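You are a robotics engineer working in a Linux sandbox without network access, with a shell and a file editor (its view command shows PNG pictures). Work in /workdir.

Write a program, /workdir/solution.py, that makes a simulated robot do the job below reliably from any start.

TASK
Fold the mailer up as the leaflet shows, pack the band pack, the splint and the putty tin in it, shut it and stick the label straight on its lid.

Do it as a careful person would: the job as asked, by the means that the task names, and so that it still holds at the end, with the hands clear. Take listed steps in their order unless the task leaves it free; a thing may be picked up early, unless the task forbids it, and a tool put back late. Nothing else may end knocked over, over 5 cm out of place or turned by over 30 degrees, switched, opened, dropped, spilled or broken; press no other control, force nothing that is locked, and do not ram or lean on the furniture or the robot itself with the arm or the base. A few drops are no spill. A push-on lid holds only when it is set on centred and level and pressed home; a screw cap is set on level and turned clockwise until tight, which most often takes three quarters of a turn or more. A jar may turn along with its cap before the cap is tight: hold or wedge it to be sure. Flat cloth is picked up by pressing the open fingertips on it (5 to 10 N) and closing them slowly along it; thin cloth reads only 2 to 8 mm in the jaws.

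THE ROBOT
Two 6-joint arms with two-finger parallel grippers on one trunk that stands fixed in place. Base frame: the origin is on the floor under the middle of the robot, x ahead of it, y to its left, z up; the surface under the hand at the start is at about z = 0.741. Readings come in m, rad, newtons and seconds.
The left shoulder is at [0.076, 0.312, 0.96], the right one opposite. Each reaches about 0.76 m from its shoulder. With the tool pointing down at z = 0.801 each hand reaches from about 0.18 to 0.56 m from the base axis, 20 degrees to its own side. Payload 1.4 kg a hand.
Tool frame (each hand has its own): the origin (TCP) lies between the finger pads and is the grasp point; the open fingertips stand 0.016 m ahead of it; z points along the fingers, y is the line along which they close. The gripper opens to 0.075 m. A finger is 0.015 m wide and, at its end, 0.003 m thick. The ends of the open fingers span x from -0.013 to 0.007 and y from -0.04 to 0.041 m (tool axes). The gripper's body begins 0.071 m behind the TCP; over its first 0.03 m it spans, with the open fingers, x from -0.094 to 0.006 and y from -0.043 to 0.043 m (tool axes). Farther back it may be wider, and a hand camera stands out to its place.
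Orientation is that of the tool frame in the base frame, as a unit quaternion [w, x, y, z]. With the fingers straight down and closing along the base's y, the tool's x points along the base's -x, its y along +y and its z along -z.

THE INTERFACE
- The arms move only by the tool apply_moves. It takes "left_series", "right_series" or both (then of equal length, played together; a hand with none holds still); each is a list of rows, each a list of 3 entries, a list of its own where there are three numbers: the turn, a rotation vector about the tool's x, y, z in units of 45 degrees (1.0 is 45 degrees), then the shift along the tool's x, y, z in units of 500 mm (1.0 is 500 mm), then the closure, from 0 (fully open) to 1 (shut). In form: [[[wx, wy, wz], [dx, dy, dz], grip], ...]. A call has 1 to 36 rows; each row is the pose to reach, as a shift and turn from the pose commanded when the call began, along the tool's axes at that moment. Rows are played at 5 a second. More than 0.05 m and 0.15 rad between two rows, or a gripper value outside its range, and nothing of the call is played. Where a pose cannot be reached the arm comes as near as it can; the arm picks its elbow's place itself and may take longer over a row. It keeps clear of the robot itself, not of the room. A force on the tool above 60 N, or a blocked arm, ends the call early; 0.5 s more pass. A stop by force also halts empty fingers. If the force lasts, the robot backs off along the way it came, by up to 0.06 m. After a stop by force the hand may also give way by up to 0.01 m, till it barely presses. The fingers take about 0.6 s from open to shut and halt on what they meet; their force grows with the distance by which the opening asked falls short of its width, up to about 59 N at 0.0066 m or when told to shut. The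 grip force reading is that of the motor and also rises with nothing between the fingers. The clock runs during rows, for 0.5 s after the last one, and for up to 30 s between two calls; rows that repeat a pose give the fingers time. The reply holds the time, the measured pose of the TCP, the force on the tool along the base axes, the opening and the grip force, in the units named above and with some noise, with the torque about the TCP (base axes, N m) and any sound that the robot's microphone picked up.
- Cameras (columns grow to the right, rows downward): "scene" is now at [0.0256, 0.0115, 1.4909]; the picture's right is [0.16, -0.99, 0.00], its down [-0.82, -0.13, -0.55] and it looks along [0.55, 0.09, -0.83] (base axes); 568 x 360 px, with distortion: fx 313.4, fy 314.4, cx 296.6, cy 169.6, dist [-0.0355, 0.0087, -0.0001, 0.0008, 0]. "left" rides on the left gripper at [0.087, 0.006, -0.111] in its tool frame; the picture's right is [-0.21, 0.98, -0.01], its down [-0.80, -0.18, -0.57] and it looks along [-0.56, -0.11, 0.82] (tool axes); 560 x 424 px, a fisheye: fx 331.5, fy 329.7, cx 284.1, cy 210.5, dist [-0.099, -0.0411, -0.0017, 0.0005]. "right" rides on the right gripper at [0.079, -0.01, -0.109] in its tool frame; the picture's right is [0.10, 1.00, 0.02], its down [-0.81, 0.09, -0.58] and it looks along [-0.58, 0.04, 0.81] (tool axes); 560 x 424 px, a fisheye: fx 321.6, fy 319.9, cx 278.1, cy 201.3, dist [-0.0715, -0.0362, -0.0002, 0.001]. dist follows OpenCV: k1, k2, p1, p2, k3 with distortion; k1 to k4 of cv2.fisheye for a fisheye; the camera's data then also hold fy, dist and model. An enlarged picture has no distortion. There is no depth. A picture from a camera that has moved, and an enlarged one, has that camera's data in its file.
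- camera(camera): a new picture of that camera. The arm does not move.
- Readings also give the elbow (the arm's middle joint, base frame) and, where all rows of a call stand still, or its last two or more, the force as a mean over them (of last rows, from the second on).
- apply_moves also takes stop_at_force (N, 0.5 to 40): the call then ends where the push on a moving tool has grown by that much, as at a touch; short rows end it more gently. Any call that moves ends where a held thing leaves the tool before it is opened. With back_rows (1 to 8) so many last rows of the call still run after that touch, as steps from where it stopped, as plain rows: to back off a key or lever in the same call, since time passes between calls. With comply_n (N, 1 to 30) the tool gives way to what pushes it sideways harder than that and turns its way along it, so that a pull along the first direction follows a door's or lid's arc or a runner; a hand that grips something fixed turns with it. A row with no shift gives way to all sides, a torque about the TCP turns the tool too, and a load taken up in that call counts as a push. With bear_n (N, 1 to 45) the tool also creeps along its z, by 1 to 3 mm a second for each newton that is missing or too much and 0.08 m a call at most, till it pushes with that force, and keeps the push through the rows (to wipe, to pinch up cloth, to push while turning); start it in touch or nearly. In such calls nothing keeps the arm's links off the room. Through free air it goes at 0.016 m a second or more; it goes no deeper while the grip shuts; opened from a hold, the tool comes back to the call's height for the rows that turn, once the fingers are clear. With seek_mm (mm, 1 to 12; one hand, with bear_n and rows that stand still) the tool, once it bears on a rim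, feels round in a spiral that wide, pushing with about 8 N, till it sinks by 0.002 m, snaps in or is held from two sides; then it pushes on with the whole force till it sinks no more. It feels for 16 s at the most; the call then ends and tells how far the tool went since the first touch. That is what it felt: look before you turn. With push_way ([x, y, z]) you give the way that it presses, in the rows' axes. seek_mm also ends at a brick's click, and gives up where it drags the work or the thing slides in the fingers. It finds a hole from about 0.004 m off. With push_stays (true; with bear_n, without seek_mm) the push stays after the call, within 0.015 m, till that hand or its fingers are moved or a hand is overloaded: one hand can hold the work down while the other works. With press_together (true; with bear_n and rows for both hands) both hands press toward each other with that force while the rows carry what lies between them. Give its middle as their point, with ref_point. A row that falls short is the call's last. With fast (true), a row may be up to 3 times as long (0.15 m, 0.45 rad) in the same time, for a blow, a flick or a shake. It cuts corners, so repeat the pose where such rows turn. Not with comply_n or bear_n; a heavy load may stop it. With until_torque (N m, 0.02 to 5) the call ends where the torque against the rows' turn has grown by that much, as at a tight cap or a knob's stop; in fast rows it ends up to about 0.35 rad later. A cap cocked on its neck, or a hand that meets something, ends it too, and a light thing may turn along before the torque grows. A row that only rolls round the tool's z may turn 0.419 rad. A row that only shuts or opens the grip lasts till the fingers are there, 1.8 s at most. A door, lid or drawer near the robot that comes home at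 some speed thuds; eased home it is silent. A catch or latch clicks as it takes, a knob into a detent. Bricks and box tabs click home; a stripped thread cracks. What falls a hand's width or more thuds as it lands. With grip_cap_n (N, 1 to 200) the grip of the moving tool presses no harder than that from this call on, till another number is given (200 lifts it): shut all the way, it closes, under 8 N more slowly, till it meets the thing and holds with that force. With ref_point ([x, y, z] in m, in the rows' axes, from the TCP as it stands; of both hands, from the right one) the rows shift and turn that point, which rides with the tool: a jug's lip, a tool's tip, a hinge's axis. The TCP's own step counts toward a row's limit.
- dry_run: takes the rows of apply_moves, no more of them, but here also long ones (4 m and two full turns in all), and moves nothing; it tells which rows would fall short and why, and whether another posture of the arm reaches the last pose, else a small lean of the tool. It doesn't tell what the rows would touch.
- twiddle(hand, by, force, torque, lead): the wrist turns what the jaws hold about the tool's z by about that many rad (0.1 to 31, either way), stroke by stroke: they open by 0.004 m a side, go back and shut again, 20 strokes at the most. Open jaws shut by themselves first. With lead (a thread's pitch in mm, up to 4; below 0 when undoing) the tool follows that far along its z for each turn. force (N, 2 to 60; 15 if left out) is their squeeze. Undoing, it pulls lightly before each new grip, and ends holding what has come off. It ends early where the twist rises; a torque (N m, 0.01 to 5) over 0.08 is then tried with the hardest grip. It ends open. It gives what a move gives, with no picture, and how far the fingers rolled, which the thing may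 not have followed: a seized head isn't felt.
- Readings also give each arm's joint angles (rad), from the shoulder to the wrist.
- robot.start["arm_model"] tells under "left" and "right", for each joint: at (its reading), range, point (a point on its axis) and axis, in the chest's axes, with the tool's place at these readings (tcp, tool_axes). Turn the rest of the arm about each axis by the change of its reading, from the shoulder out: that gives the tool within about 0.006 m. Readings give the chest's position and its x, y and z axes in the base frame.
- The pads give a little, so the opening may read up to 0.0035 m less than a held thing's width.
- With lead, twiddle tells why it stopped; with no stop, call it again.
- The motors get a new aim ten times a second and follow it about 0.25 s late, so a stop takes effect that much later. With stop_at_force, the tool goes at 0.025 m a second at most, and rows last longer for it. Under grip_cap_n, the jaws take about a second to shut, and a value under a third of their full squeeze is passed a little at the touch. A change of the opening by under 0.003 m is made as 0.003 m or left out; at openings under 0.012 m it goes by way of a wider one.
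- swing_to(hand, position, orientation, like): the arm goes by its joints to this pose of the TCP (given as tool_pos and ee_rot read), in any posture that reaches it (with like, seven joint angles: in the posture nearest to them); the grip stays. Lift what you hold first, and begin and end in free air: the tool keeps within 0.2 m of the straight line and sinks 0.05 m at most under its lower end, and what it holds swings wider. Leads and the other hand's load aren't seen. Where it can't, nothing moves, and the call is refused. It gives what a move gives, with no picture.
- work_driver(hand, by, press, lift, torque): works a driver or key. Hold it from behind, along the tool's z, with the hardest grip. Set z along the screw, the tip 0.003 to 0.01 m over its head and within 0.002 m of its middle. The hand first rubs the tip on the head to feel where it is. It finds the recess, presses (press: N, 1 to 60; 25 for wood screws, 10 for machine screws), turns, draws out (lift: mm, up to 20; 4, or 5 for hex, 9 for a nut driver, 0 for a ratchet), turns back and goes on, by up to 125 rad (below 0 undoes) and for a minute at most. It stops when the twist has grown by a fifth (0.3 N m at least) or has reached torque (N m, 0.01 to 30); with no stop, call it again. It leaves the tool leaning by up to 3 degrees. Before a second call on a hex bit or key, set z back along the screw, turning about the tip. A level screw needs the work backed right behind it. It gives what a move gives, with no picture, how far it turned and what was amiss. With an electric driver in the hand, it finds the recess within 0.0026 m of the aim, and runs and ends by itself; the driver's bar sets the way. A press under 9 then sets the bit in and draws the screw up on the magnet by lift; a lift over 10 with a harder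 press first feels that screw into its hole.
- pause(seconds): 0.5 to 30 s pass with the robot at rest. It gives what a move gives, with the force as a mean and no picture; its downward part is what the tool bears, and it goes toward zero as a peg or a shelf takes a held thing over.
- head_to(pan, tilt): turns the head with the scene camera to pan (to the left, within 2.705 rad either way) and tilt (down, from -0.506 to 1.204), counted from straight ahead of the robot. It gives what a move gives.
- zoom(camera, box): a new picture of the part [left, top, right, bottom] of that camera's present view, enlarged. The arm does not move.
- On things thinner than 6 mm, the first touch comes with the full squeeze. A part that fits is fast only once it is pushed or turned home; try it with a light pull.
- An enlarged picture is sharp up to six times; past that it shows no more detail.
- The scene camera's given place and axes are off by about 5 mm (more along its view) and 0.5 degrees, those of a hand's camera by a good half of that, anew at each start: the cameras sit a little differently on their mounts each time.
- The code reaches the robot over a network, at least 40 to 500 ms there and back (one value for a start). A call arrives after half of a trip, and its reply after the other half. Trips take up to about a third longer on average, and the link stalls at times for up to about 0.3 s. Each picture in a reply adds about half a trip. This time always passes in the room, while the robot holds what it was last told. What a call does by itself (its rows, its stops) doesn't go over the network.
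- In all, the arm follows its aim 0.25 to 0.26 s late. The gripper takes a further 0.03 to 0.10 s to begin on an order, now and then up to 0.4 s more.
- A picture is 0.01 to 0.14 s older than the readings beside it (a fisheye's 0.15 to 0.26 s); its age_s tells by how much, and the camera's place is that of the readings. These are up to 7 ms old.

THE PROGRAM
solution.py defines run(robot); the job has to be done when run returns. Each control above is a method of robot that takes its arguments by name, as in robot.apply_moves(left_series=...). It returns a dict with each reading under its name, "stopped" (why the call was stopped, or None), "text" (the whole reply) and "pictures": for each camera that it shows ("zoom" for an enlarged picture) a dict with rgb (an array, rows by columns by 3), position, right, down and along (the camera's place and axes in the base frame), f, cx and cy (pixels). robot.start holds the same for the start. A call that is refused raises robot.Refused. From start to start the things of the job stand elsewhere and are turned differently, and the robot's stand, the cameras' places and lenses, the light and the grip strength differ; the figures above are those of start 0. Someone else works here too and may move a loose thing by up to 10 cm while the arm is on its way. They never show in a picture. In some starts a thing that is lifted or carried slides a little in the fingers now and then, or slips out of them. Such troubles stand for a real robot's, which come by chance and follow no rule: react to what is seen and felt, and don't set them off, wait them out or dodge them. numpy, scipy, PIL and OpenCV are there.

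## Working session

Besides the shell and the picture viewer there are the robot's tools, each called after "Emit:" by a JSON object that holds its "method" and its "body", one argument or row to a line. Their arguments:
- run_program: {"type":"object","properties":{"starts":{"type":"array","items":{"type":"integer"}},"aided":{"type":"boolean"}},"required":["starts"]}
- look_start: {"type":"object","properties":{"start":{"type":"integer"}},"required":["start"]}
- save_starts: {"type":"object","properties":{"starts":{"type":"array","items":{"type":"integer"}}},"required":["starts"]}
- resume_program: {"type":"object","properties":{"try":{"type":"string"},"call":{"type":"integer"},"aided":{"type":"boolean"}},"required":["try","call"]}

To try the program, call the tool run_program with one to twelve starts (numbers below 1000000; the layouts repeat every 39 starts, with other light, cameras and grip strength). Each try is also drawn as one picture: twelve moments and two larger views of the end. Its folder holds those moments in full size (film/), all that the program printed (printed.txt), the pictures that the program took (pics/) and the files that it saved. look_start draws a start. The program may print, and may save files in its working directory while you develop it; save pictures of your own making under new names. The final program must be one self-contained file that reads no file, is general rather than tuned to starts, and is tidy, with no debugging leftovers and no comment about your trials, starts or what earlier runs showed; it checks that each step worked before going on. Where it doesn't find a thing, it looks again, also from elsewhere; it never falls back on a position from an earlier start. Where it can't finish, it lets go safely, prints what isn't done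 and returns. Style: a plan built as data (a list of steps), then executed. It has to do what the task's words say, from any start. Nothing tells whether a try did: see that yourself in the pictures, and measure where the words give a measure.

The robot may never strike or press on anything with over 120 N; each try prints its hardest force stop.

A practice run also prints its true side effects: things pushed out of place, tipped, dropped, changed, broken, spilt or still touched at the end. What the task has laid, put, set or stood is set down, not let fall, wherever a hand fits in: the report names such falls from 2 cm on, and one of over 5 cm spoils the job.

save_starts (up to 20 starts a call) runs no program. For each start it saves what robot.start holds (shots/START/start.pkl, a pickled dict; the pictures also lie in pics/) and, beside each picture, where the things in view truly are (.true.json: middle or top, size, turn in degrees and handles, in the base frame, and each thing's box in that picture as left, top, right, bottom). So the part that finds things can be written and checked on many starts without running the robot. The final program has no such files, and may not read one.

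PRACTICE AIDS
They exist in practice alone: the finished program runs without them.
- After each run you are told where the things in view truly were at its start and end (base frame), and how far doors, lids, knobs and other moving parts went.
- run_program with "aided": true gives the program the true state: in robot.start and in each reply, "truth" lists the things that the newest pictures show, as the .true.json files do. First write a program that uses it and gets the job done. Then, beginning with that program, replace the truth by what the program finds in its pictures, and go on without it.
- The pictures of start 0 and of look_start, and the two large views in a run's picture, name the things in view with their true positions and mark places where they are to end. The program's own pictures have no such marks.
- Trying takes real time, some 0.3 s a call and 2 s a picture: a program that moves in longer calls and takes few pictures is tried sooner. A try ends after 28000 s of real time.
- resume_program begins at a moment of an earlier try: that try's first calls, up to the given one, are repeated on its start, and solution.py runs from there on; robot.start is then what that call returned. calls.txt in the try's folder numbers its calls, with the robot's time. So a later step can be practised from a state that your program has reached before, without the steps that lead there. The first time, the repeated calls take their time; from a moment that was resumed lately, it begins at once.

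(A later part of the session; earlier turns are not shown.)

```bash
cd /workdir && cat src/work.py
```

```text
# ---------------------------------------------------------------- working on the mailer

ROUGH_TABLE_HEIGHT = 0.741
BRACE = np.array([0.45, 0.45, 0])
DRAWN_BACK = pose(None, -0.065 * EZ)
PARKED = {hand: pose(axes(-EZ, -EX), (0.27, -0.45 * SIDE[hand], 1.0)) for hand in HANDS}


@dataclass
class Stroke:
    """Stops with the tool poses chosen for them."""

    hand: str
    stops: list
    poses: np.ndarray
    cost: float = 0.0

    def __getitem__(self, part):
        return Stroke(self.hand, self.stops[part], self.poses[part])


class Bench:
    """The robot together with what is known of the things on the table."""

    def __init__(self, rig):
        self.rig, self.arms, self.eyes = rig, rig.arms, Eyes(rig)
        self.mailer = level(0.4, 0, ROUGH_TABLE_HEIGHT, 0)
        self.seen = {name: 0.0 for name in PANELS}  # the creases as they were last measured
        self.angles = dict(self.seen)  # and as they should be by now
        self.edge = self.table_hue = self.label = None
        self.things, self.items = {}, {}  # points to keep clear of; the things to pack
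        self.holds, self.clamps = {}, set()
        self.achieved = set()  # what was heard or checked and is not looked at again
        self.passed, self.attempts = set(), Counter()  # of the plan's steps
        self.random = np.random.default_rng(0)
        self.whim = np.zeros((3, 3))  # a liking for other postures, after a failure

    def inland(self, points):
        """How far points are behind the table's near edge."""
        return points[..., 0] - self.edge[0] - self.edge[1] * points[..., 1]

    def put(self, name, item):
        self.items[name], self.things[name] = item, box_points(item.place, item.size)

    def shift(self, mailer):
        """Takes note of a new pose of the mailer, and of what is packed in it."""
        for name in self.achieved & set(ITEMS):
            self.put(name, replace(self.items[name], place=mailer @ inverse(self.mailer) @ self.items[name].place))
        self.mailer = mailer

    def rehearse(self, action, mailer):
        """Whether an action gets as far as its first move, with the mailer at a pose and the loose things away."""
        def halt(*_):
            raise StopIteration

        trial = copy.copy(self)
        trial.mailer, trial.travel = mailer, halt
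        trial.things = {name: cloud for name, cloud in self.things.items() if name not in ITEMS}
        try:
            action(trial, 0)
        except Trouble:
            return False
        except StopIteration:
            pass
        return True

    def locked_creases(self):
        return {name: angle for hand in HANDS if f"{hand} side" in self.achieved
                for name, angle in zip(side_panels(hand), (89.6, 80, 99, 89.5, 89.5))}

    def room(self, hand, angles=None, without=(), other=None):
        """The room for a hand, with the other arm where it is, or at the given poses and closure."""
        points = [apply(self.mailer, raised_points({**self.angles, **(angles or {})}, without))]
        points += [cloud for name, cloud in self.things.items() if name not in without]
        arm = self.arms[OTHER[hand]]
        return Room(hand, self.mailer[2, 3], np.vstack(points),
                    whole_arm(arm.hand, *(other or ([arm.at, arm.aim], arm.closure))), self.arms[hand].load)

    def plan(self, hand, *choices):
        """The best of several lists of stops, as a stroke. The other arm is taken to be out of the way."""
        found, trouble, other = [], None, (PARKED[OTHER[hand]], 1.0)
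        for stops in choices:
            stops = [replace(stop, costs=stop.costs + np.sum(stop.poses[:, :3, :3] * self.whim, (1, 2))) for stop in stops]
            try:
                found.append((*plan_stroke(self.mailer, stops, (self.room(hand, stop.angles, stop.without, other)
                                                                for stop in stops)), stops))
            except Trouble as error:
                trouble = error
        if not found:
            raise trouble
        poses, cost, stops = min(found, key=lambda entry: entry[1])
        return Stroke(hand, stops, poses, cost)

    def travel(self, hand, goal, closure=1.0):
        """Takes a hand through free air to a pose."""
        self.let_go(hand)
        arm = self.arms[hand]
        joints = self.room(hand).route(arm.aim, goal, min(closure, arm.closure), self.random)
        if not self.rig.follow(hand, joints, closure):
            raise Trouble(f"the {hand} hand was stopped on its way")

    def begin(self, stroke):
        """Travels to a stroke's first stop and gives the rest of it."""
        self.travel(stroke.hand, stroke.poses[0], stroke.stops[0].closure)
        return stroke[1:]

    def pushed(self, stroke, extra=0.0):
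        return [pushing(stroke.hand, T, self.mailer[:3, :3] @ stop.force + extra, stop.at)
                for stop, T in zip(stroke.stops, stroke.poses)]

    def play(self, *strokes, extra=0.0):
        """Plays a stroke, or two together; a hand that holds the mailer braces against the push."""
        paths = {stroke.hand: [(T, stop.closure) for stop, T in zip(stroke.stops, self.pushed(stroke, extra))]
                 for stroke in strokes}
        stops = strokes[0].stops
        for hand, (T, force) in self.holds.items():
            paths[hand] = [pushing(hand, T, force - self.mailer[:3, :3] @ (BRACE * stop.force)) for stop in stops]
        if not self.rig.move(paths, [stop.speed for stop in stops]):
            raise Trouble("a hand was stopped in its stroke")

    def short_of(self, stroke):
        return apply(stroke.poses[-1], TIP) - apply(self.arms[stroke.hand].at, TIP)

    def settle(self, stroke, most=4.0, repeats=3):
        """At a stroke's last stop, pushes on harder or softer (by so many newtons at most) till the tips are there."""
        way, extra = unit(np.diff(apply(stroke.poses[-2:], TIP), axis=0)[0]), 0.0
        for _ in range(repeats):
            lag = self.short_of(stroke) @ way
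            if abs(lag) > MM:
                extra = np.clip(extra + 220 * lag, -most / 2, most)
                self.play(stroke[-1:], extra=extra * way)

    def home_in(self, hand, goal, within=0.8 * MM):
        """In free air, makes up for what the tool falls short of a pose."""
        arm = self.arms[hand]
        for _ in range(3):
            lag = apply(goal, TIP) - apply(arm.at, TIP)
            if not within < np.linalg.norm(lag) < 0.012:
                break
            self.rig.move({hand: [pose(None, 0.7 * lag) @ arm.aim]})

    def tip(self, hand):
        """Where the fingertips are in the mailer's frame, in mm."""
        return apply(inverse(self.mailer) @ self.arms[hand].at, TIP) / MM

    def holding_pose(self, hand, stop, strokes, press):
        """The best of a stop's poses for a hand that has to leave room for these strokes."""
        stops = [stop for stroke in strokes for stop in stroke.stops]
        poses = np.vstack([[*stroke.poses, *self.pushed(stroke)] for stroke in strokes])
        room = self.room(hand, without=stop.without, other=(poses, min(stop.closure for stop in stops)))
        swept = [raised_points({**self.angles, **passed.angles}, stop.without) for passed in stops]
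        room.points = np.vstack([room.points, apply(self.mailer, np.vstack(swept))])
        room.points = room.points[np.unique((room.points / 0.01).round(), axis=0, return_index=True)[1]]
        brace = -BRACE * max((stop.force for stop in stops), key=lambda force: math.hypot(*force[:2]))
        return plan_stroke(self.mailer, [replace(stop, force=brace - press * EZ)], [room])[0][0]

    def bear_down(self, hand, T, press):
        force = -press * EZ * 0.165 / max(0.165, gap(T, pushing(hand, T, -press * EZ))[0])
        for force in np.outer((1, 0.8, 0.6), force):
            self.holds[hand] = T, force
            if self.rig.move({hand: [pushing(hand, T, force * share) for share in (0, 0.2, 0.45, 0.7, 1)]},
                             [0.07, 0.1, 0.16, 0.16, 0.16]):
                return
        raise Trouble(f"the {hand} hand cannot hold the mailer down")

    def hold(self, spots, *strokes, press=16, height=3):
        """Pins the mailer down at one of the spots with the shut tips of the hand that these strokes leave free."""
        hand = OTHER[strokes[0].hand]
        like = near(2, (-0.25 * SIDE[hand], 0.15, -1), 45)
        T = self.holding_pose(hand, either([touch((*spot, height), EZ, like) for spot in spots]), strokes, press)
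        self.travel(hand, pose(None, 0.02 * EZ) @ T)
        self.bear_down(hand, T, press)

    def clamp(self, hand, T, press):
        """Holds the mailer by a panel."""
        self.travel(hand, T @ DRAWN_BACK, closure_for(44))
        self.rig.move({hand: [T]})
        self.home_in(hand, T, 2 * MM)
        self.rig.grip(hand, 1)
        self.clamps.add(hand)
        self.bear_down(hand, T, press)

    def let_go(self, hand):
        if hand in self.holds:
            T, force = self.arms[hand].at, self.holds.pop(hand)[1]
            away = [pose(None, 0.025 * EZ) @ T]
            if hand in self.clamps:
                self.clamps.remove(hand)
                away = [(goal, closure_for(44)) for goal in (T, T, T, T @ DRAWN_BACK)]
            self.rig.move({hand: [pushing(hand, T, force * share) for share in (0.7, 0.45, 0.2, 0)] + away}, 0.16)

    def step_back(self):
        """Takes both hands out of the head camera's way."""
        for hand in sorted(HANDS, key=lambda hand: hand in self.holds):
            if gap(self.arms[hand].aim, PARKED[hand])[0] > 0.01:
                self.travel(hand, PARKED[hand])

    def recover(self):
        """After trouble: takes the force off both hands, opens them a little, draws them back and parks them."""
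        self.holds, self.clamps = {}, set()
        for _ in range(3):
            with contextlib.suppress(Trouble):
                for hand, arm in self.arms.items():
                    if gap(arm.at, PARKED[hand])[0] > 0.03:
                        self.rig.come_to_rest(hand)
                        arm.load, loose = 0.0, closure_for(min(75, arm.opening / MM + 14 * (arm.opening > 1.5 * MM)))
                        self.rig.grip(hand, loose, grip_cap_n=200)
                        ways = arm.at @ pose(None, self.random.normal(0, 0.015, (40, 3))) @ DRAWN_BACK
                        ways = pose(None, 0.015 * EZ) @ ways
                        self.rig.move({hand: [ways[np.argmax(self.room(hand).clearance(ways, loose))]]})
                return self.step_back()


def on_panel(name, x, y, angles, off=0, **more):
    """A stop with the fingertips on a panel's outside, at a place of the flat blank (mm), or so far off it."""
    place = folded(angles)[name]
    return touch(apply(place, np.array([x, y, -off]) * MM) / MM, -place[:3, 2], angles=angles, **more)


FINGER_EDGES = np.array([(x, side * (2.5 + 0.37 * back), 16 - back) for back in range(0, 50, 4)
                         for x in (7, -9 - 1.27 * back) for side in (-1, 1)]) * MM


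def behind(name, x, y, angles, like, off=0, **more):
    """A stop with shut fingers laid on a panel's outside, their tips over a place of the flat blank (mm)."""
    place, outline = folded(angles)[name], PANELS[name][3]
    costs = like(TURNS)
    turns = place[:3, :3].T @ TURNS[np.isfinite(costs)]
    flat = pose(turns, np.array([x, y, 0]) * MM - turns @ TIP)
    points = apply(flat, FINGER_EDGES)
    over = np.all((points[..., :2] > outline.min(0)[:2]) & (points[..., :2] < outline.max(0)[:2]), -1)
    depth = np.where(over, points[..., 2], 0).max(1)
    flat[:, 2, 3] -= depth + off * MM
    return Stop(place @ flat, costs[np.isfinite(costs)] + ((points[..., 2].max(1) + depth) / 0.03) ** 2, angles, **more)


def astride(name, x, y, angles, bends, ways, **more):
    """A stop with a finger on each face of a panel and the tips at a place of the flat blank (mm).

    bends: what the panel's own crease may be; ways: where the tool may point, in degrees from the blank's x.
    """
    ways = np.asarray(ways, float) * DEG
    turns = np.array([axes(z, s * np.cross(EZ, z)) for s in (1, -1) for z in rot(np.outer(ways, EZ)) @ EX])
    flat = pose(turns, np.array([x, y, 1.5]) * MM - turns @ TIP)
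    poses = np.vstack([folded({**angles, name: bend})[name] @ flat for bend in bends])
    costs = np.repeat(((np.array(bends) - np.mean(bends)) / 40) ** 2, len(flat))
    return Stop(poses, costs, angles, grasps=np.tile(1e3 * np.concatenate([ways, ways + 10]), len(bends)),
                **{"without": (name,), **more})
```

```bash
cd /workdir && cat src/pack.py src/slide.py
```

```text
# ---------------------------------------------------------------- packing

GRIP_TILTS = np.arange(-24, 57, 8)


def turned(place, *degrees):
    return place @ pose(rot(np.outer(degrees, EZ) * DEG))


def gripping(name, places, opening, high=0, **more):
    """A stop with the fingers across a thing's width, for some places (mailer's frame); the first is liked best."""
    turns = rot(np.outer((0, 180), EZ) * DEG)[:, None] @ rot(np.outer(GRIP_TILTS, -EY) * DEG) @ axes(-EZ, -EX)
    poses = (places[:, None] @ touch((0, 0, 4), EZ, turns=turns.reshape(-1, 3, 3)).poses).reshape(-1, 4, 4)
    tilts = np.resize(GRIP_TILTS, len(poses))
    costs = ((tilts - 20) / 60) ** 2 + 0.4 * (np.arange(len(poses)) >= 2 * len(GRIP_TILTS))
    return Stop(pose(None, high * MM * EZ) @ poses, costs, closure=closure_for(opening), grasps=1e3 * tilts,
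                **{"without": (name,), **more})


def carrying(bench, name, places, spare, high):
    """Stops that lift a thing so high, set it down at one of the places and let go by so many mm."""
    item = bench.items[name]
    here = turned(inverse(bench.mailer) @ item.place, *(range(0, 180, 15) if name == TIN else (0, -8, 8)))
    width = item.size[1] / MM
    wide, loose = min(75, width + 28), min(75, width + spare)
    return [gripping(name, here, wide, 60), gripping(name, here, wide), gripping(name, here, width, high),
            gripping(name, places, width, high, swing=170), gripping(name, places, width, 24),
            gripping(name, places, width, speed=0.03, without=tuple(ITEMS)), gripping(name, places, loose, without=tuple(ITEMS)),
            gripping(name, places, loose, 24, speed=0.04), gripping(name, places, loose, 85)]


def hooking(bench, name, hand):
    """Stops that draw the nearer end of a far thing toward the shoulder, which turns it lengthwise to the arm."""
    item = bench.items[name]
    here, toward = inverse(bench.mailer) @ item.place, unit(apply(inverse(item.place), ARM_BASE[hand]) * (1, 1, 0))
    way = toward if name == TIN else unit(toward + np.sign(toward) * EY)
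    start = -0.05 * way if name == TIN else np.sign(toward) * (item.size * (0.3, -0.5, 0) - 0.024 * EY) - 0.006 * toward
    return [touch(apply(here, start + way * pull * MM) / MM + high * EZ, EZ, near(2, -EZ, 70), without=(name,), speed=0.05)
            for pull, high in ((0, 45), (0, 5), (45, 5), (85, 5), (75, 45))]


def seats(bench, name):
    """Where a thing may lie in the box: the cartons at its ends, clear of the wings, and the tin between them.

    A carton goes in with its outer edge raised, which keeps the thick part of the finger off the side wall.
    """
    edges = {}
    for other, item in bench.items.items():
        if other not in (name, TIN) and other in bench.achieved:
            x = (inverse(bench.mailer) @ item.place)[0, 3]
            edges[np.sign(x)] = x - np.sign(x) * item.size[1] / 2
    if name == TIN:
        return [turned(level((edges.get(-1, -0.03) + edges.get(1, 0.03)) / 2, 0.008, CARD, 0), 90, 75, 105)]
    width = bench.items[name].size[1]
    return [about((s * (0.078 - width), 0, CARD), -s * 14 * DEG * EY) @ turned(level(s * (0.078 - width / 2), 0.005, CARD, 0), 90)
            for s in (1, -1) if s not in edges]


def is_inside(bench, name):
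    x, y, _ = (inverse(bench.mailer) @ bench.items[name].place)[:3, 3]
    return abs(x) < 0.08 and abs(y) < 0.04


def loose_items(bench):
    return [name for name in ITEMS if name not in bench.achieved]


def free_spots(bench, name, mailer, needed):
    """Places in easy reach where a thing is out of the way of the work on a mailer at this pose."""
    place = bench.items[name].place
    shoulder = ARM_BASE[nearer_hands(place)[0]]
    taken = [cloud for other, cloud in bench.things.items() if other != name]
    taken += [apply(bench.mailer @ T, PANEL_POINTS[panel]) for panel, T in folded(bench.angles).items() if panel]
    room, reach = distances(*taken, *needed), np.linalg.norm((GRID - shoulder)[..., :2], axis=2)
    from_work = distances(box_points(mailer @ pose(None, HUB), (0.56, 0.4, 0.01)))
    liking = np.minimum(room, 0.11) + 0.5 * np.minimum(from_work, 0.12) - 0.3 * np.abs(reach - 0.36)
    liking -= 0.05 * np.linalg.norm((GRID - place[:3, 3])[..., :2], axis=2)
    liking[(room < 0.06) | (bench.inland(GRID) < 0.07) | (GRID[..., 0] < 0.28) | (np.abs(GRID[..., 1]) > 0.55)] = -np.inf
    for _ in range(3):
        spot = GRID.reshape(-1, 3)[liking.argmax()]
        if np.isfinite(liking.max()):
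            yield turned(inverse(bench.mailer) @ level(*spot[:2], bench.mailer[2, 3], 0), 0, -30, 30, -60, 60, 90)
        liking[np.linalg.norm(GRID - spot, axis=2) < 0.06] = -np.inf


def nearer_hands(place):
    return HANDS if place[1, 3] > 0 else HANDS[::-1]


def plan_carrying(bench, name, choices, spare, high):
    for hand in nearer_hands(bench.items[name].place):
        with contextlib.suppress(Trouble):
            return bench.plan(hand, *(carrying(bench, name, places, spare, high) for places in choices))
    return None


def carry(bench, name, stroke):
    """Plays a carrying stroke, feeling by the jaws' opening whether the thing is still between them."""
    hand, rig, arm, item = stroke.hand, bench.rig, bench.arms[stroke.hand], bench.items[name]

    def feel():
        if abs(arm.opening - item.size[1]) > 9 * MM:
            raise Trouble(f"the {name} is not between the fingers")

    held = Stroke(hand, [replace(stop, closure=1) for stop in stroke.stops], stroke.poses)
    bench.play(bench.begin(stroke)[:1])
    bench.home_in(hand, stroke.poses[1], 1.5 * MM)
    if np.linalg.norm(bench.short_of(stroke[:2])) > 7 * MM:
        raise Trouble(f"the fingers do not get down beside the {name}")
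    rig.grip(hand, 1, grip_cap_n=5)
    feel()
    bench.play(held[2:3])
    feel()
    arm.load = 0.04
    del bench.things[name]
    bench.play(bench.begin(held[3:5]))
    bench.put(name, replace(item, place=stroke.poses[5] @ inverse(stroke.poses[1]) @ item.place))
    feel()
    bench.home_in(hand, stroke.poses[4])
    stroke.poses[5:] = pose(None, apply(arm.aim, TIP) - apply(stroke.poses[4], TIP)) @ stroke.poses[5:]
    bench.play(held[5:6])
    rig.grip(hand, stroke.stops[6].closure, grip_cap_n=200)
    arm.load = 0.0
    bench.play(stroke[7:])


def hook(bench, name):
    hand = nearer_hands(bench.items[name].place)[0]
    bench.play(bench.begin(bench.plan(hand, hooking(bench, name, hand))))


def set_aside(bench, name, mailer, needed=()):
    """Lays a thing on a free spot; if it is out of the hands' reach, draws it nearer."""
    for places in free_spots(bench, name, mailer, needed):
        if stroke := plan_carrying(bench, name, [places], 28, 40):
            return carry(bench, name, stroke)
    return hook(bench, name)


def pack(bench, attempt, name):
    if not is_inside(bench, name):
        stroke = plan_carrying(bench, name, seats(bench, name), 7, 92)
        if not stroke:
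            return set_aside(bench, name, bench.mailer)
        carry(bench, name, stroke)
        bench.step_back()
        find_mailer(bench)
        find_item(bench, name)
    if is_inside(bench, name):
        bench.achieved.add(name)
    return None


# ---------------------------------------------------------------- putting the mailer where the hands can work

@dataclass
class Stand:
    """Where the mailer should lie for a step. Spots are (x, y, radius) in its frame, in mm."""

    ahead: float  # of the robot
    bare: tuple = ()  # spots where the fingers need the bare table
    hidden: tuple = ()  # spots where nothing to be packed should be left
    rehearsed: bool = True


# Pairs of inner corners of the flat blank (mm), between which two hands can wedge it.
NOTCHES = np.array([[(s * x, y) for x, y in pair] for s in (1, -1)
                    for pair in (((157, 62), (-157, -62)), ((88, 241), (-157, -62)))])


def carried_along(bench, stop, frames, **more):
    """The same stop with the mailer at each of these poses."""
    return [replace(stop, poses=step @ stop.poses, force=step[:3, :3] @ stop.force, without=tuple(PANELS)[1:], **more)
            for step in inverse(bench.mailer) @ frames]


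def wedging(bench, notch, frames):
    """Stops that set shut fingertips on the table in an inner corner of the blank and push into it all along a way."""
    corner, signs = np.append(notch, 0), np.append(np.sign(notch), 0)
    like = both(near(1, signs, 55, True), near(2, -EZ, 55))

    def stop(off, high=0, push=0.0, press=0.0):
        return touch(corner + off * signs + high * EZ, EZ, like, turns=TURNS[TURNS[:, :, 2] @ unit(signs) > -0.25],
                     force=-push * signs * (0.8, 0.6, 0) - press * EZ, speed=0.06)

    way = carried_along(bench, stop(7, 0, 3.2, 2.7), frames)
    for later, step in zip(way[1:], np.diff(apply(inverse(bench.mailer) @ frames, corner * MM), axis=0)):
        later.force = later.force + step / max(np.linalg.norm(step), 0.01)
    return ([stop(17, 25), stop(17), stop(17, 0, 0, 3)] + way
            + [carried_along(bench, last, frames[-1:])[0] for last in (stop(7, 0, 3.2, 1.2), stop(11, 0, 0, 1), stop(17, 25))])


def slide(bench, frames):
    """Slides the flat blank along a way between the fingertips of both hands, as far as they can go with it."""
    for count in range(min(len(frames), 8), 1, -1):
        found = []
        for pair in NOTCHES:
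            notches = pair[np.argsort(-pair @ frames[count // 2][1, :2])]
            if bench.inland(apply(frames[:count], np.pad(pair + 17 * np.sign(pair), ((0, 0), (0, 1))) * MM)).min() < 0.01:
                continue
            with contextlib.suppress(Trouble):
                strokes = [bench.plan(hand, wedging(bench, notch, frames[:count])) for hand, notch in zip(HANDS, notches)]
                room = bench.room("left", other=(bench.pushed(strokes[1]), 1))
                if room.from_robot(np.array(bench.pushed(strokes[0])), 1).min() > 0:
                    found.append(strokes)
        if found:
            strokes = min(found, key=lambda strokes: sum(stroke.cost for stroke in strokes))
            bench.play(*[bench.begin(stroke) for stroke in strokes])
            bench.mailer = frames[count - 1]
            return
    raise Trouble("the hands cannot get at the blank's corners")


def drag(bench, frames):
    """Takes the mailer along a way by its standing front wall."""
    hand = nearer_hands(frames[len(frames) // 2])[0]
    grasp = astride("front", SIDE[hand] * 20, -96, bench.angles, [bench.angles["front"]], 90 + SIDE[hand] * np.arange(-10, 41, 10))
    stroke = bench.plan(hand, [replace(grasp, closure=closure_for(44))] + carried_along(bench, grasp, frames[1:], speed=0.05))
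    bench.clamp(hand, stroke.poses[0], 0)
    del bench.holds[hand]
    bench.play(stroke[1:])
    bench.home_in(hand, stroke.poses[-1], 3 * MM)
    bench.holds[hand] = stroke.poses[-1], np.zeros(3)
    bench.shift(frames[-1])


def outline_of(bench):
    places = folded(bench.angles)
    return np.vstack([apply(places[name], along_outline(panel[3], 0.03)[0]) for name, panel in PANELS.items()])


def from_fixtures(bench):
    return distances(bench.things["feeder"], bench.things["leaflet"])


def best_place(bench, stand, action, content):
    """The pose of the mailer nearest to a stand's at which an action can be planned; content favours the present one."""
    here = np.array([*bench.mailer[:2, 3], yaw_of(bench.mailer)])
    scales = np.array([0.025, 0.06, 8 * DEG])
    wanted = np.array([stand.ahead, 0.04, -90 * DEG]) + scales * bench.whim[0] * 2
    offsets = np.stack(np.meshgrid(np.arange(-3, 6, 0.25), np.arange(-2, 4.5, 0.25), np.arange(-3, 3.1, 0.5)), -1).reshape(-1, 3)
    offsets = np.vstack([wrap(here - wanted) / scales, offsets])
    x, y, yaw = (wanted + offsets * scales).T
    places = level(x, y, bench.mailer[2, 3], yaw)
    far = from_fixtures(bench)
    spare = np.minimum(far[cells(apply(places, outline_of(bench)))].min(1) - 0.015,
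                       bench.inland(apply(places, PANELS["floor"][3])).min(1))
    for spot in np.array(stand.bare) * MM:
        points = apply(places, spot * (1, 1, 0))
        spare = np.minimum.reduce([spare, far[cells(points)] - spot[2], bench.inland(points) - 0.012])
    costs = np.where(spare > 0.008, np.sum(offsets ** 2, 1), np.inf)
    costs[0] = np.sum(offsets[0] ** 2) if spare[0] > 0 else np.inf
    ranks = np.sqrt(costs)
    ranks[0] -= content
    for _ in range(30):
        k = np.argmin(ranks)
        if np.isfinite(ranks[k]) and (not stand.rehearsed or bench.rehearse(action, places[k])):
            return places[k] if k else bench.mailer
        ranks[np.linalg.norm(offsets - offsets[k], axis=1) < 0.9] = np.inf
    raise Trouble("there is no place for the mailer where the hands have room")


def frames_through(bench, stations, counts):
    """Poses of the mailer along stations (x and y of its hub, its yaw), with so many steps between each two."""
    legs = [stations[..., k, None, :] + np.diff(stations, axis=-2)[..., k, None, :] * np.arange(1, count + 1)[:, None] / count
            for k, count in enumerate(counts) if count]
    x, y, yaw = np.moveaxis(np.concatenate([stations[..., :1, :], *legs], -2), -1, 0)
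    return level(x, y, bench.mailer[2, 3], yaw) @ pose(None, -HUB)


def way_to(bench, goal):
    """Poses that take the mailer to a goal on the table, clear of the fixtures and past few loose things."""
    start, end = (np.append(apply(T, HUB)[:2], yaw_of(T)) for T in (bench.mailer, goal))
    turn = wrap(end[2] - start[2])
    end[2] = start[2] + turn
    vias = [start[:2], end[:2], *GRID[75:145:7, 160:280:8, :2].reshape(-1, 2)]
    stations = np.array([[start, end, end, end]] + [[start, (*via, start[2] + a * turn), (*via, start[2] + b * turn), end]
                                                    for via in vias for a, b in ((0, 1), (0.5, 0.5), (0, 0), (1, 1))])
    legs = np.linalg.norm(np.diff(stations, axis=1) * (1, 1, 0.17), axis=2)
    frames = frames_through(bench, stations, (6, 10, 6))
    swept = cells(apply(frames.reshape(-1, 4, 4), outline_of(bench)).reshape(len(frames), -1, 3))
    gaps = from_fixtures(bench)[swept].min(1)
    costs = legs.sum(1) + 0.01 * (legs > 0).sum(1) + 20 * np.maximum(0, min(0.025, gaps.max()) - gaps)
    costs += 20 * np.maximum(0, 0.09 - bench.inland(stations).min(1))
    costs += sum(0.1 * (distances(bench.things[name])[swept].min(1) < 0.012) for name in loose_items(bench))
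    k = np.argmin(costs)
    return frames_through(bench, stations[k], np.ceil(legs[k] / 0.04 - 0.01).astype(int))


def spot_points(place, spots, scale=1.0):
    rings = np.vstack([share * rim_of((2, 2, 0), True)[0][::4] for share in (0.3, 0.65, 1)])
    return [apply(place, ((x, y, 0) + scale * radius * rings) * MM) for x, y, radius in spots]


def bring_to(bench, attempt, stand, action):
    """Moves the mailer to the best place for an action, after taking loose things out of its way."""
    for round_ in range(14):
        glance_at_items(bench)
        frames = way_to(bench, best_place(bench, stand, action, 0.7 + 0.1 * round_))
        needed = spot_points(frames[-1], stand.bare, 0.6 + 0.25 * attempt) + spot_points(frames[-1], stand.hidden)
        if len(frames) > 1:
            needed += [apply(blend(A, B, np.array([0.5, 1])), outline_of(bench)).reshape(-1, 3) for A, B in zip(frames, frames[1:])]
        from_needed, from_card = distances(*needed), distances(apply(bench.mailer, outline_of(bench)))
        in_the_way = [name for name in loose_items(bench) if from_needed[cells(bench.things[name])].min()
                      < min(0.012, from_card[cells(bench.things[name])].min())]
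        if in_the_way:
            set_aside(bench, min(in_the_way, key=lambda name: bench.items[name].place[0, 3]), frames[-1], needed)
        elif len(frames) > 1:
            (drag if bench.angles["front"] > 60 else slide)(bench, frames)
        else:
            return
        bench.step_back()
        find_mailer(bench)
```

```bash
cd /workdir && cat src/fold.py
```

```text
# ---------------------------------------------------------------- strokes that fold

LEANS = (42, 30, 18, 8)


def prising(panel, hinge, out, radius, top, push, lift, tilt):
    """Stops that raise a flat flap: a finger lands beside its edge, pushes on it and takes it up by friction."""
    hinge, crease = np.array([*hinge, 0.0]), np.cross(out, EZ)
    tilts = np.tile(np.arange(-42, 43, 7), 2)
    costs = ((tilts - tilt) / (20 if tilt else 40)) ** 2
    # The pad stands almost upright, and its lower corner leads: else it is a ramp that rides over the card.
    turns = (rot(np.outer(np.sign(tilts), EZ) * -6 * DEG) @ rot(-crease * 6 * DEG) @ rot(np.outer(tilts, out) * DEG)
             @ np.repeat([axes(-EZ, crease), axes(-EZ, -crease)], len(tilts) // 2, 0))

    def stop(angle, reach, push=0.0, up=0.0, height=0.0, speed=0.08):
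        return touch(hinge + rot(crease * angle * DEG) @ out * reach + EZ * height, EZ, lambda _: costs,
                     out, turns, closure=0, force=up * EZ - push * rot(crease * 0.7 * angle * DEG) @ out,
                     without=(panel,), speed=speed, grasps=1e3 * np.arange(len(turns)))

    return ([stop(0, radius + 8, height=18), stop(0, radius + 8), stop(0, radius + 8, 0, -4),
             stop(0, radius + 1, 7.5, -4.5, speed=0.035), stop(0, radius + 1, push, -2, speed=0.04),
             stop(0, radius + 1, push, 0, speed=0.02)]
            + [stop(a, radius + 1, push, lift * min(1, a / 12), speed=0.01 + a / 2000) for a in np.linspace(0, top, 6)[1:]]
            + [stop(top - 8, radius + 2, speed=0.15), stop(top - 15, radius + 18)])


def crease_push(panel, angles, radius, length=200):
    """About the force that holds a panel at its angle, at a distance (mm) from a crease of some length."""
    return folded(angles)[panel][:3, 2] * (0.45 + 0.006 * angles[panel]) * length / radius


def shovel_turns(way, spread=(-20, -10, 0, 10, 20), slopes=(27, 33)):
    """Orientations in which the lower finger is a flat wedge that points along a level way."""
    return np.array([axes(heading * math.cos(slope * DEG) - EZ * math.sin(slope * DEG), side * np.cross(heading, EZ))
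                     for heading in rot(np.outer(spread, EZ) * DEG) @ unit(way) for slope in slopes for side in (1, -1)])


def eased(stops):
    """The same stops backwards, with the push fading out."""
    return [replace(stop, force=np.array(stop.force) * share)
            for stop, share in zip(stops[::-1], np.linspace(0.7, 0, len(stops)))]


def back_lifting(hand):
    """Stops that slide the lower of the open fingers under a wing, past its crease, and lift lid and back wall."""
    s = SIDE[hand]
    more = dict(closure=0, without=("lid", f"{hand} wing"))
    entry = [touch((s * x, 192, z), EZ, near(2, (-s, 0, 0), 50), -EZ, shovel_turns((-s, 0.2, 0)),
                   force=-s * push * EX, speed=0.05, **more)
             for x, z, push in ((162, 22, 0), (158, 1, 0), (120, 1, 0), (101, 1, 1.5))]

    def stop(angle, x=78):
        angles = {"back": angle, "lid": 5 + angle / 20}
        place, across = folded(angles)["lid"], rot(EX * min(angle, 100) * DEG) @ EZ
        return touch(apply(place, np.array([s * x, 192, 0]) * MM) / MM, -place[:3, 2],
                     both(near(2, (-s, 0.1, -0.4), 36), near(1, across, 50, True)), -across,
                     angles=angles, force=crease_push("back", angles, 130) - s * EX, **more)

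    lift = [stop(6, 94)] + [stop(angle) for angle in (10, 22, 36, 52, 70, 88, 104, 122)]
    return entry + lift + eased([stop(54, 170)] + lift[4:-1])


def back_pressing(hand, now, over):
    """Stops that bend the standing back wall far over with shut fingers, so that it springs back upright."""
    def stop(angle, off=0):
        angles = {"back": angle, "lid": 2}
        x, y = np.interp(angle, (55, 100), (80, 25)), np.interp(angle, (45, 100), (185, 134))
        return behind("lid", SIDE[hand] * x, y, angles, near(2, (-SIDE[hand], 0, -1), 75), off, speed=0.05,
                      force=crease_push("back", angles, y - 62) * np.clip((angle - now) / 50, 0, 1))

    way = [stop(now, 25)] + [stop(angle) for angle in np.linspace(now, over, 6)]
    return way + eased([stop(88, 25)] + [stop(angle) for angle in np.linspace(88, over, 5)[:-1]])


def leaning(out, lean, skews=(-12, 0, 12)):
    """Orientations whose fingers close across a crease and lean outward from it, with their costs."""
    crease, tilts = np.cross(out, EZ), np.tile(np.arange(-56, 57, 8), 2)
    turns = (rot(-crease * lean * DEG) @ rot(np.outer(tilts, out) * DEG)
             @ np.repeat([axes(-EZ, crease), axes(-EZ, -crease)], len(tilts) // 2, 0))
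    return (np.vstack([rot(EZ * skew * DEG) @ turns for skew in skews]),
            np.concatenate([(tilts / 45) ** 2 + abs(skew) / 30 for skew in skews]))


def rearing(panel, edge, out, way, back, lean, length):
    """Stops that put a leaning finger under the raised edge of a panel and take it through a list of creases.

    back: the creases on the way back, as the card follows the finger. length: of the crease, in mm.
    """
    crease, (turns, costs) = np.cross(out, EZ), leaning(out, lean)
    costs += ((42 - lean) / 45) ** 2

    def stop(angles, off=0.0, high=0.0):
        place, slope = folded(angles)[panel], sum(angles.values())
        point = apply(place, np.array([*edge, 0]) * MM) / MM - 17 * rot(crease * max(slope, 90 - lean) * DEG) @ out
        point = np.maximum(point, (-np.inf, -np.inf, 1)) + off * out + high * EZ
        rise = min(90 - slope, lean + 12) * DEG
        size = (0.45 + 0.006 * max(angles.values())) * length / np.interp(slope + lean, (70, 90), (40, 46))
        size *= np.clip((slope - sum(way[0].values())) / 20, 0, 1) / math.sin(slope * DEG + rise)
        return touch(point, EZ if slope < 40 else -place[:3, 2], lambda _: costs, out, turns, angles=angles,
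                     force=size * (EZ * math.sin(rise) - out * math.cos(rise)), without=tuple(angles), speed=0.05,
                     closure=closure_for(np.interp(slope, (60, 120), (75, 40))))

    return ([stop(way[0], 22, 20), stop(way[0], 14)] + [stop(angles) for angles in way]
            + eased([stop(back[-1], 20, 5)] + [stop(angles) for angles in back[::-1]]))


def front_turning(x, now, over, lean):
    way, back = np.linspace(now, over, 9), np.linspace(over, 88, 5)[1:]
    return rearing("front", (x, -124.5), -EY, *([{"front": a} for a in part] for part in (way, back)), lean, 200)


def ear_turning(ear, angles, over):
    """Stops that swing an ear far into the box with shut fingers."""
    hand, wall, _ = ear.split()
    now = angles[ear]

    def stop(angle, off=0):
        then = {**angles, ear: angle}
        y = np.interp(angle, (0, 70, 130), (73, 79, 71)) * (1 if wall == "back" else -1)
        return behind(ear, SIDE[hand] * 146, y, then, near(2, (-SIDE[hand], 0.2, -1.2), 60),
                      off, force=crease_push(ear, then, 46, 57) * np.clip((angle - now) / 50, 0, 1), speed=0.05)

    way = [stop(now, 16)] + [stop(angle) for angle in np.linspace(now, over, 7)]
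    return way + eased([stop(75, 20)] + [stop(angle) for angle in np.linspace(75, over, 5)[:-1]])


def ear_pressing(ear, angles):
    """Stops that set shut fingertips across an ear's top edge and draw it down to the floor: its wall stands upright."""
    hand, wall, _ = ear.split()
    turns = TURNS[(np.abs(TURNS[:, 0, 0]) > 0.75) & (np.abs(TURNS[:, 2, 0]) < 0.2) & (TURNS[:, 2, 2] < -0.5)]

    def stop(angle, high=0.0, press=0.0):
        place = folded({**angles, wall: angle})[ear]
        point = apply(place, np.array([SIDE[hand] * 125, 120 if wall == "back" else -120, 1.5]) * MM) / MM
        return touch(point + high * EZ, EZ, both(near(2, -EZ, 70), near(0, EX, 45, True)), None, turns, angles={wall: angle}, force=-press * EZ,
                     without=(ear,), speed=0.04, grasps=1e3 * np.arange(len(turns)))

    now = angles[wall]
    return [stop(now, 22), stop(now, 0, 2), stop(now, 0, 6), stop(92, 0, 8), stop(88, 3), stop(86, 25)]


def side_panels(hand):
    return tuple(f"{hand} {name}" for name in ("outer", "top", "inner", "front ear", "back ear"))


def side_angles(hand, outer, rolled):
    """The creases of a side wall whose inner part is rolled so far."""
    top = np.interp(rolled, (0, 68, 117, 180), (0, 54, 78, 90))
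    return dict(zip(side_panels(hand), (outer, top, rolled - top)))


def side_rolling(hand, y, angles):
    """Stops that roll the inner wall over with one finger, while the other bears up the outer wall."""
    s, outer, inner = SIDE[hand], f"{hand} outer", f"{hand} inner"
    now = np.array([angles[outer], rolled(angles, hand)])

    def stop(raised, rolled, off=0):
        then = side_angles(hand, raised, rolled)
        places = folded(then)
        high, radius = np.interp(rolled, (90, 170), (46, 27)), np.interp(raised + rolled, (120, 200, 260), (20, 34, 38))
        point = apply(places[inner], np.array([s * (173.1 + radius), y, -off]) * MM) / MM
        span = point - apply(places[outer], np.array([s * (103.2 + high), y, 0]) * MM) / MM
        turns, costs = leaning(s * EX, min(50, math.atan2(span[2], -s * span[0]) / DEG), (0,))
        share = np.clip((raised - now[0]) / (88 - now[0]), 0, 1)
        return touch(point, -places[inner][:3, 2], lambda _: costs, -s * EX, turns, angles=then, speed=0.03,
                     closure=closure_for(min(46, np.linalg.norm(span)) + off), without=side_panels(hand),
                     force=share * np.array([-2.4 * s, 0, -np.interp(raised + rolled, (150, 200, 270), (0, 3, 1.5))]))

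    upright = 86, max(now[1], 98)
    way = [*np.linspace(now, upright, 4), *np.linspace(upright, (88, 152), 4)[1:]]
    return [stop(*now, 20)] + [stop(*pair) for pair in way]


def side_seating(hand, stations):
    """Stops with the jaws astride the rolled wall: the inner finger pushes it outward and the palm presses its ridge."""
    s, turns = SIDE[hand], axes((0.04 * SIDE[hand], 0.71, -0.7), (0.03 * SIDE[hand], -1, -1))[None]
    return [touch((s * x, y, z), -s * EX, None, -s * EX, turns, angles=side_angles(hand, 90, 180), speed=0.05,
                  closure=closure_for(opening), without=side_panels(hand), force=(s * push, 0.15 * press, -press),
                  at=PALM if press > 5 else TIP) for x, y, z, opening, push, press in stations]


def side_raising(hand, angles, lean):
    outer, roll = angles[f"{hand} outer"], rolled(angles, hand)
    way = [(outer, roll), *np.linspace((outer + 10, roll + 10), (86, roll + 25), 5), (88, 70)]
    back = np.linspace((88, 60), (46, 36), 4)
    return rearing(f"{hand} inner", (SIDE[hand] * 233.7, 0), SIDE[hand] * EX,
                   *([side_angles(hand, *pair) for pair in part] for part in (way, back)), lean, 70)


# ---------------------------------------------------------------- steps that fold

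def prise(bench, hand, panel, hinge, out, radius, top, lift, spots, attempt, tilt=0):
    stroke = bench.plan(hand, prising(panel, hinge, out, radius, top, min(6 + 2 * lift + 1.5 * attempt, 16), lift, tilt))
    bench.hold(spots, stroke, press=25)
    for _ in range(2):
        bench.play(bench.begin(stroke)[:-2])
        caught = np.linalg.norm(bench.short_of(stroke[:-2])) < 0.024
        if caught:
            bench.settle(stroke[:-2], 3, 2)
            bench.rig.wait(3)
        bench.play(stroke[-2:])
        if caught:
            bench.angles[panel] = top / 2
            return


def bend_over(bench, stroke, dwell=8):
    """Plays a stroke, staying a while before its last five stops, so that the crease takes the bend."""
    bench.play(stroke[:-5])
    bench.settle(stroke[:-5])
    bench.rig.wait(dwell)
    bench.play(stroke[-5:])
    bench.angles.update(stroke.stops[-1].angles)


def prise_front(bench, attempt):
    prise(bench, "left", "front", (26, -61.5), -EY, 63, 45, 4.2, [(x, 10) for x in (56, 64, 72, 82)], attempt, 42)


def raise_front(bench, attempt):
    stroke = bench.plan("left", *(front_turning(-32, bench.angles["front"], 149, lean) for lean in LEANS))
    bench.hold([(x, 25) for x in (20, 40, 60, 120)], stroke, press=20)
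    bend_over(bench, bench.begin(stroke))


def prise_wing(bench, attempt):
    prise(bench, "left", "left wing", (-92.2, 192), -EX, 53.5, 35, 2.7, [(45, 195), (45, 175)], attempt)


def lift_back(bench, attempt):
    stroke = bench.plan("left", back_lifting("left"))
    bench.hold([(55, 0), (72, 5), (120, 0)], stroke, press=20)
    bend_over(bench, bench.begin(stroke), 5)


def raise_back(bench, attempt):
    stroke = bench.plan("left", back_pressing("left", bench.angles["back"], 149))
    bench.hold([(120, -15), (135, -15)], stroke)
    bend_over(bench, bench.begin(stroke))


def fold_ear(bench, attempt, ear):
    hand = ear.split()[0]
    stroke = bench.plan(hand, ear_turning(ear, bench.angles, 142))
    bench.hold([(-SIDE[hand] * x, 0) for x in (30, 55, 75)], stroke, press=14)
    bend_over(bench, bench.begin(stroke), 5)


def prise_side(bench, attempt, hand):
    s = SIDE[hand]
    prise(bench, hand, f"{hand} inner", (s * 170, 0), s * EX, 63.7, 52, 2.4, [(-s * x, 0) for x in (25, 45)], attempt)


def raise_side(bench, attempt, hand):
    stroke = bench.plan(hand, *(side_raising(hand, bench.angles, lean) for lean in LEANS))
    bench.hold([(-SIDE[hand] * x, 0) for x in (25, 45)], stroke, press=18)
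    bend_over(bench, bench.begin(stroke), 5)


def stand_walls(bench):
    """Draws sagging front and back walls upright by their ears, which else stand too high for the side walls."""
    sagging = [wall for wall in ("front", "back") if bench.angles[wall] < 84.5 and not bench.locked_creases()]
    for wall in sagging:
        stroke = bench.plan("right", ear_pressing(f"right {wall} ear", bench.angles))
        bench.play(bench.begin(stroke)[:-2])
        bench.rig.wait(3)
        bench.play(stroke[-2:])
        bench.angles[wall] = 86
    if sagging:
        bench.step_back()
        find_mailer(bench)


def roll_side(bench, attempt, hand, presses=()):
    """Rolls the inner wall into the box and presses on its ridge with these forces, till its tabs click."""
    stand_walls(bench)
    way_in = side_seating(hand, [(86, 30, 30, 34, 3.5, 2), (95, 33, 22, 20, 4, 2), (95, 33, 17, 15, 5, 6)])
    way_out = side_seating(hand, [(95, 33, 19, 18, 1, 0), (82, 30, 30, 44, 0, 0), (78, 24, 100, 70, 0, 0)])
    if not presses:
        way_in, way_out = way_in[:1], way_out[1:]
    stroke = bench.plan(hand, side_rolling(hand, 24, bench.angles) + way_in + way_out)
    bench.hold([(-SIDE[hand] * x, y) for x in (25, 45, 10) for y in (0, 25)], stroke, press=18)
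    bench.play(bench.begin(stroke)[:-len(way_out)])
    bench.rig.heard = ""
    with contextlib.suppress(Trouble):
        for stop in side_seating(hand, [(95, 33, 17, wide, 6, press) for press in presses for wide in (11, 14.5)]):
            if "click" not in bench.rig.heard:
                bench.play(Stroke(hand, [stop], bench.mailer @ stop.poses))
    bench.play(stroke[-len(way_out):])
    bench.angles.update(side_angles(hand, *((90, 180) if "click" in bench.rig.heard else (52, 105))))
    if "click" in bench.rig.heard:
        bench.step_back()
        find_mailer(bench)
        if bench.angles[f"{hand} outer"] > 82:
            bench.achieved.add(f"{hand} side")
```

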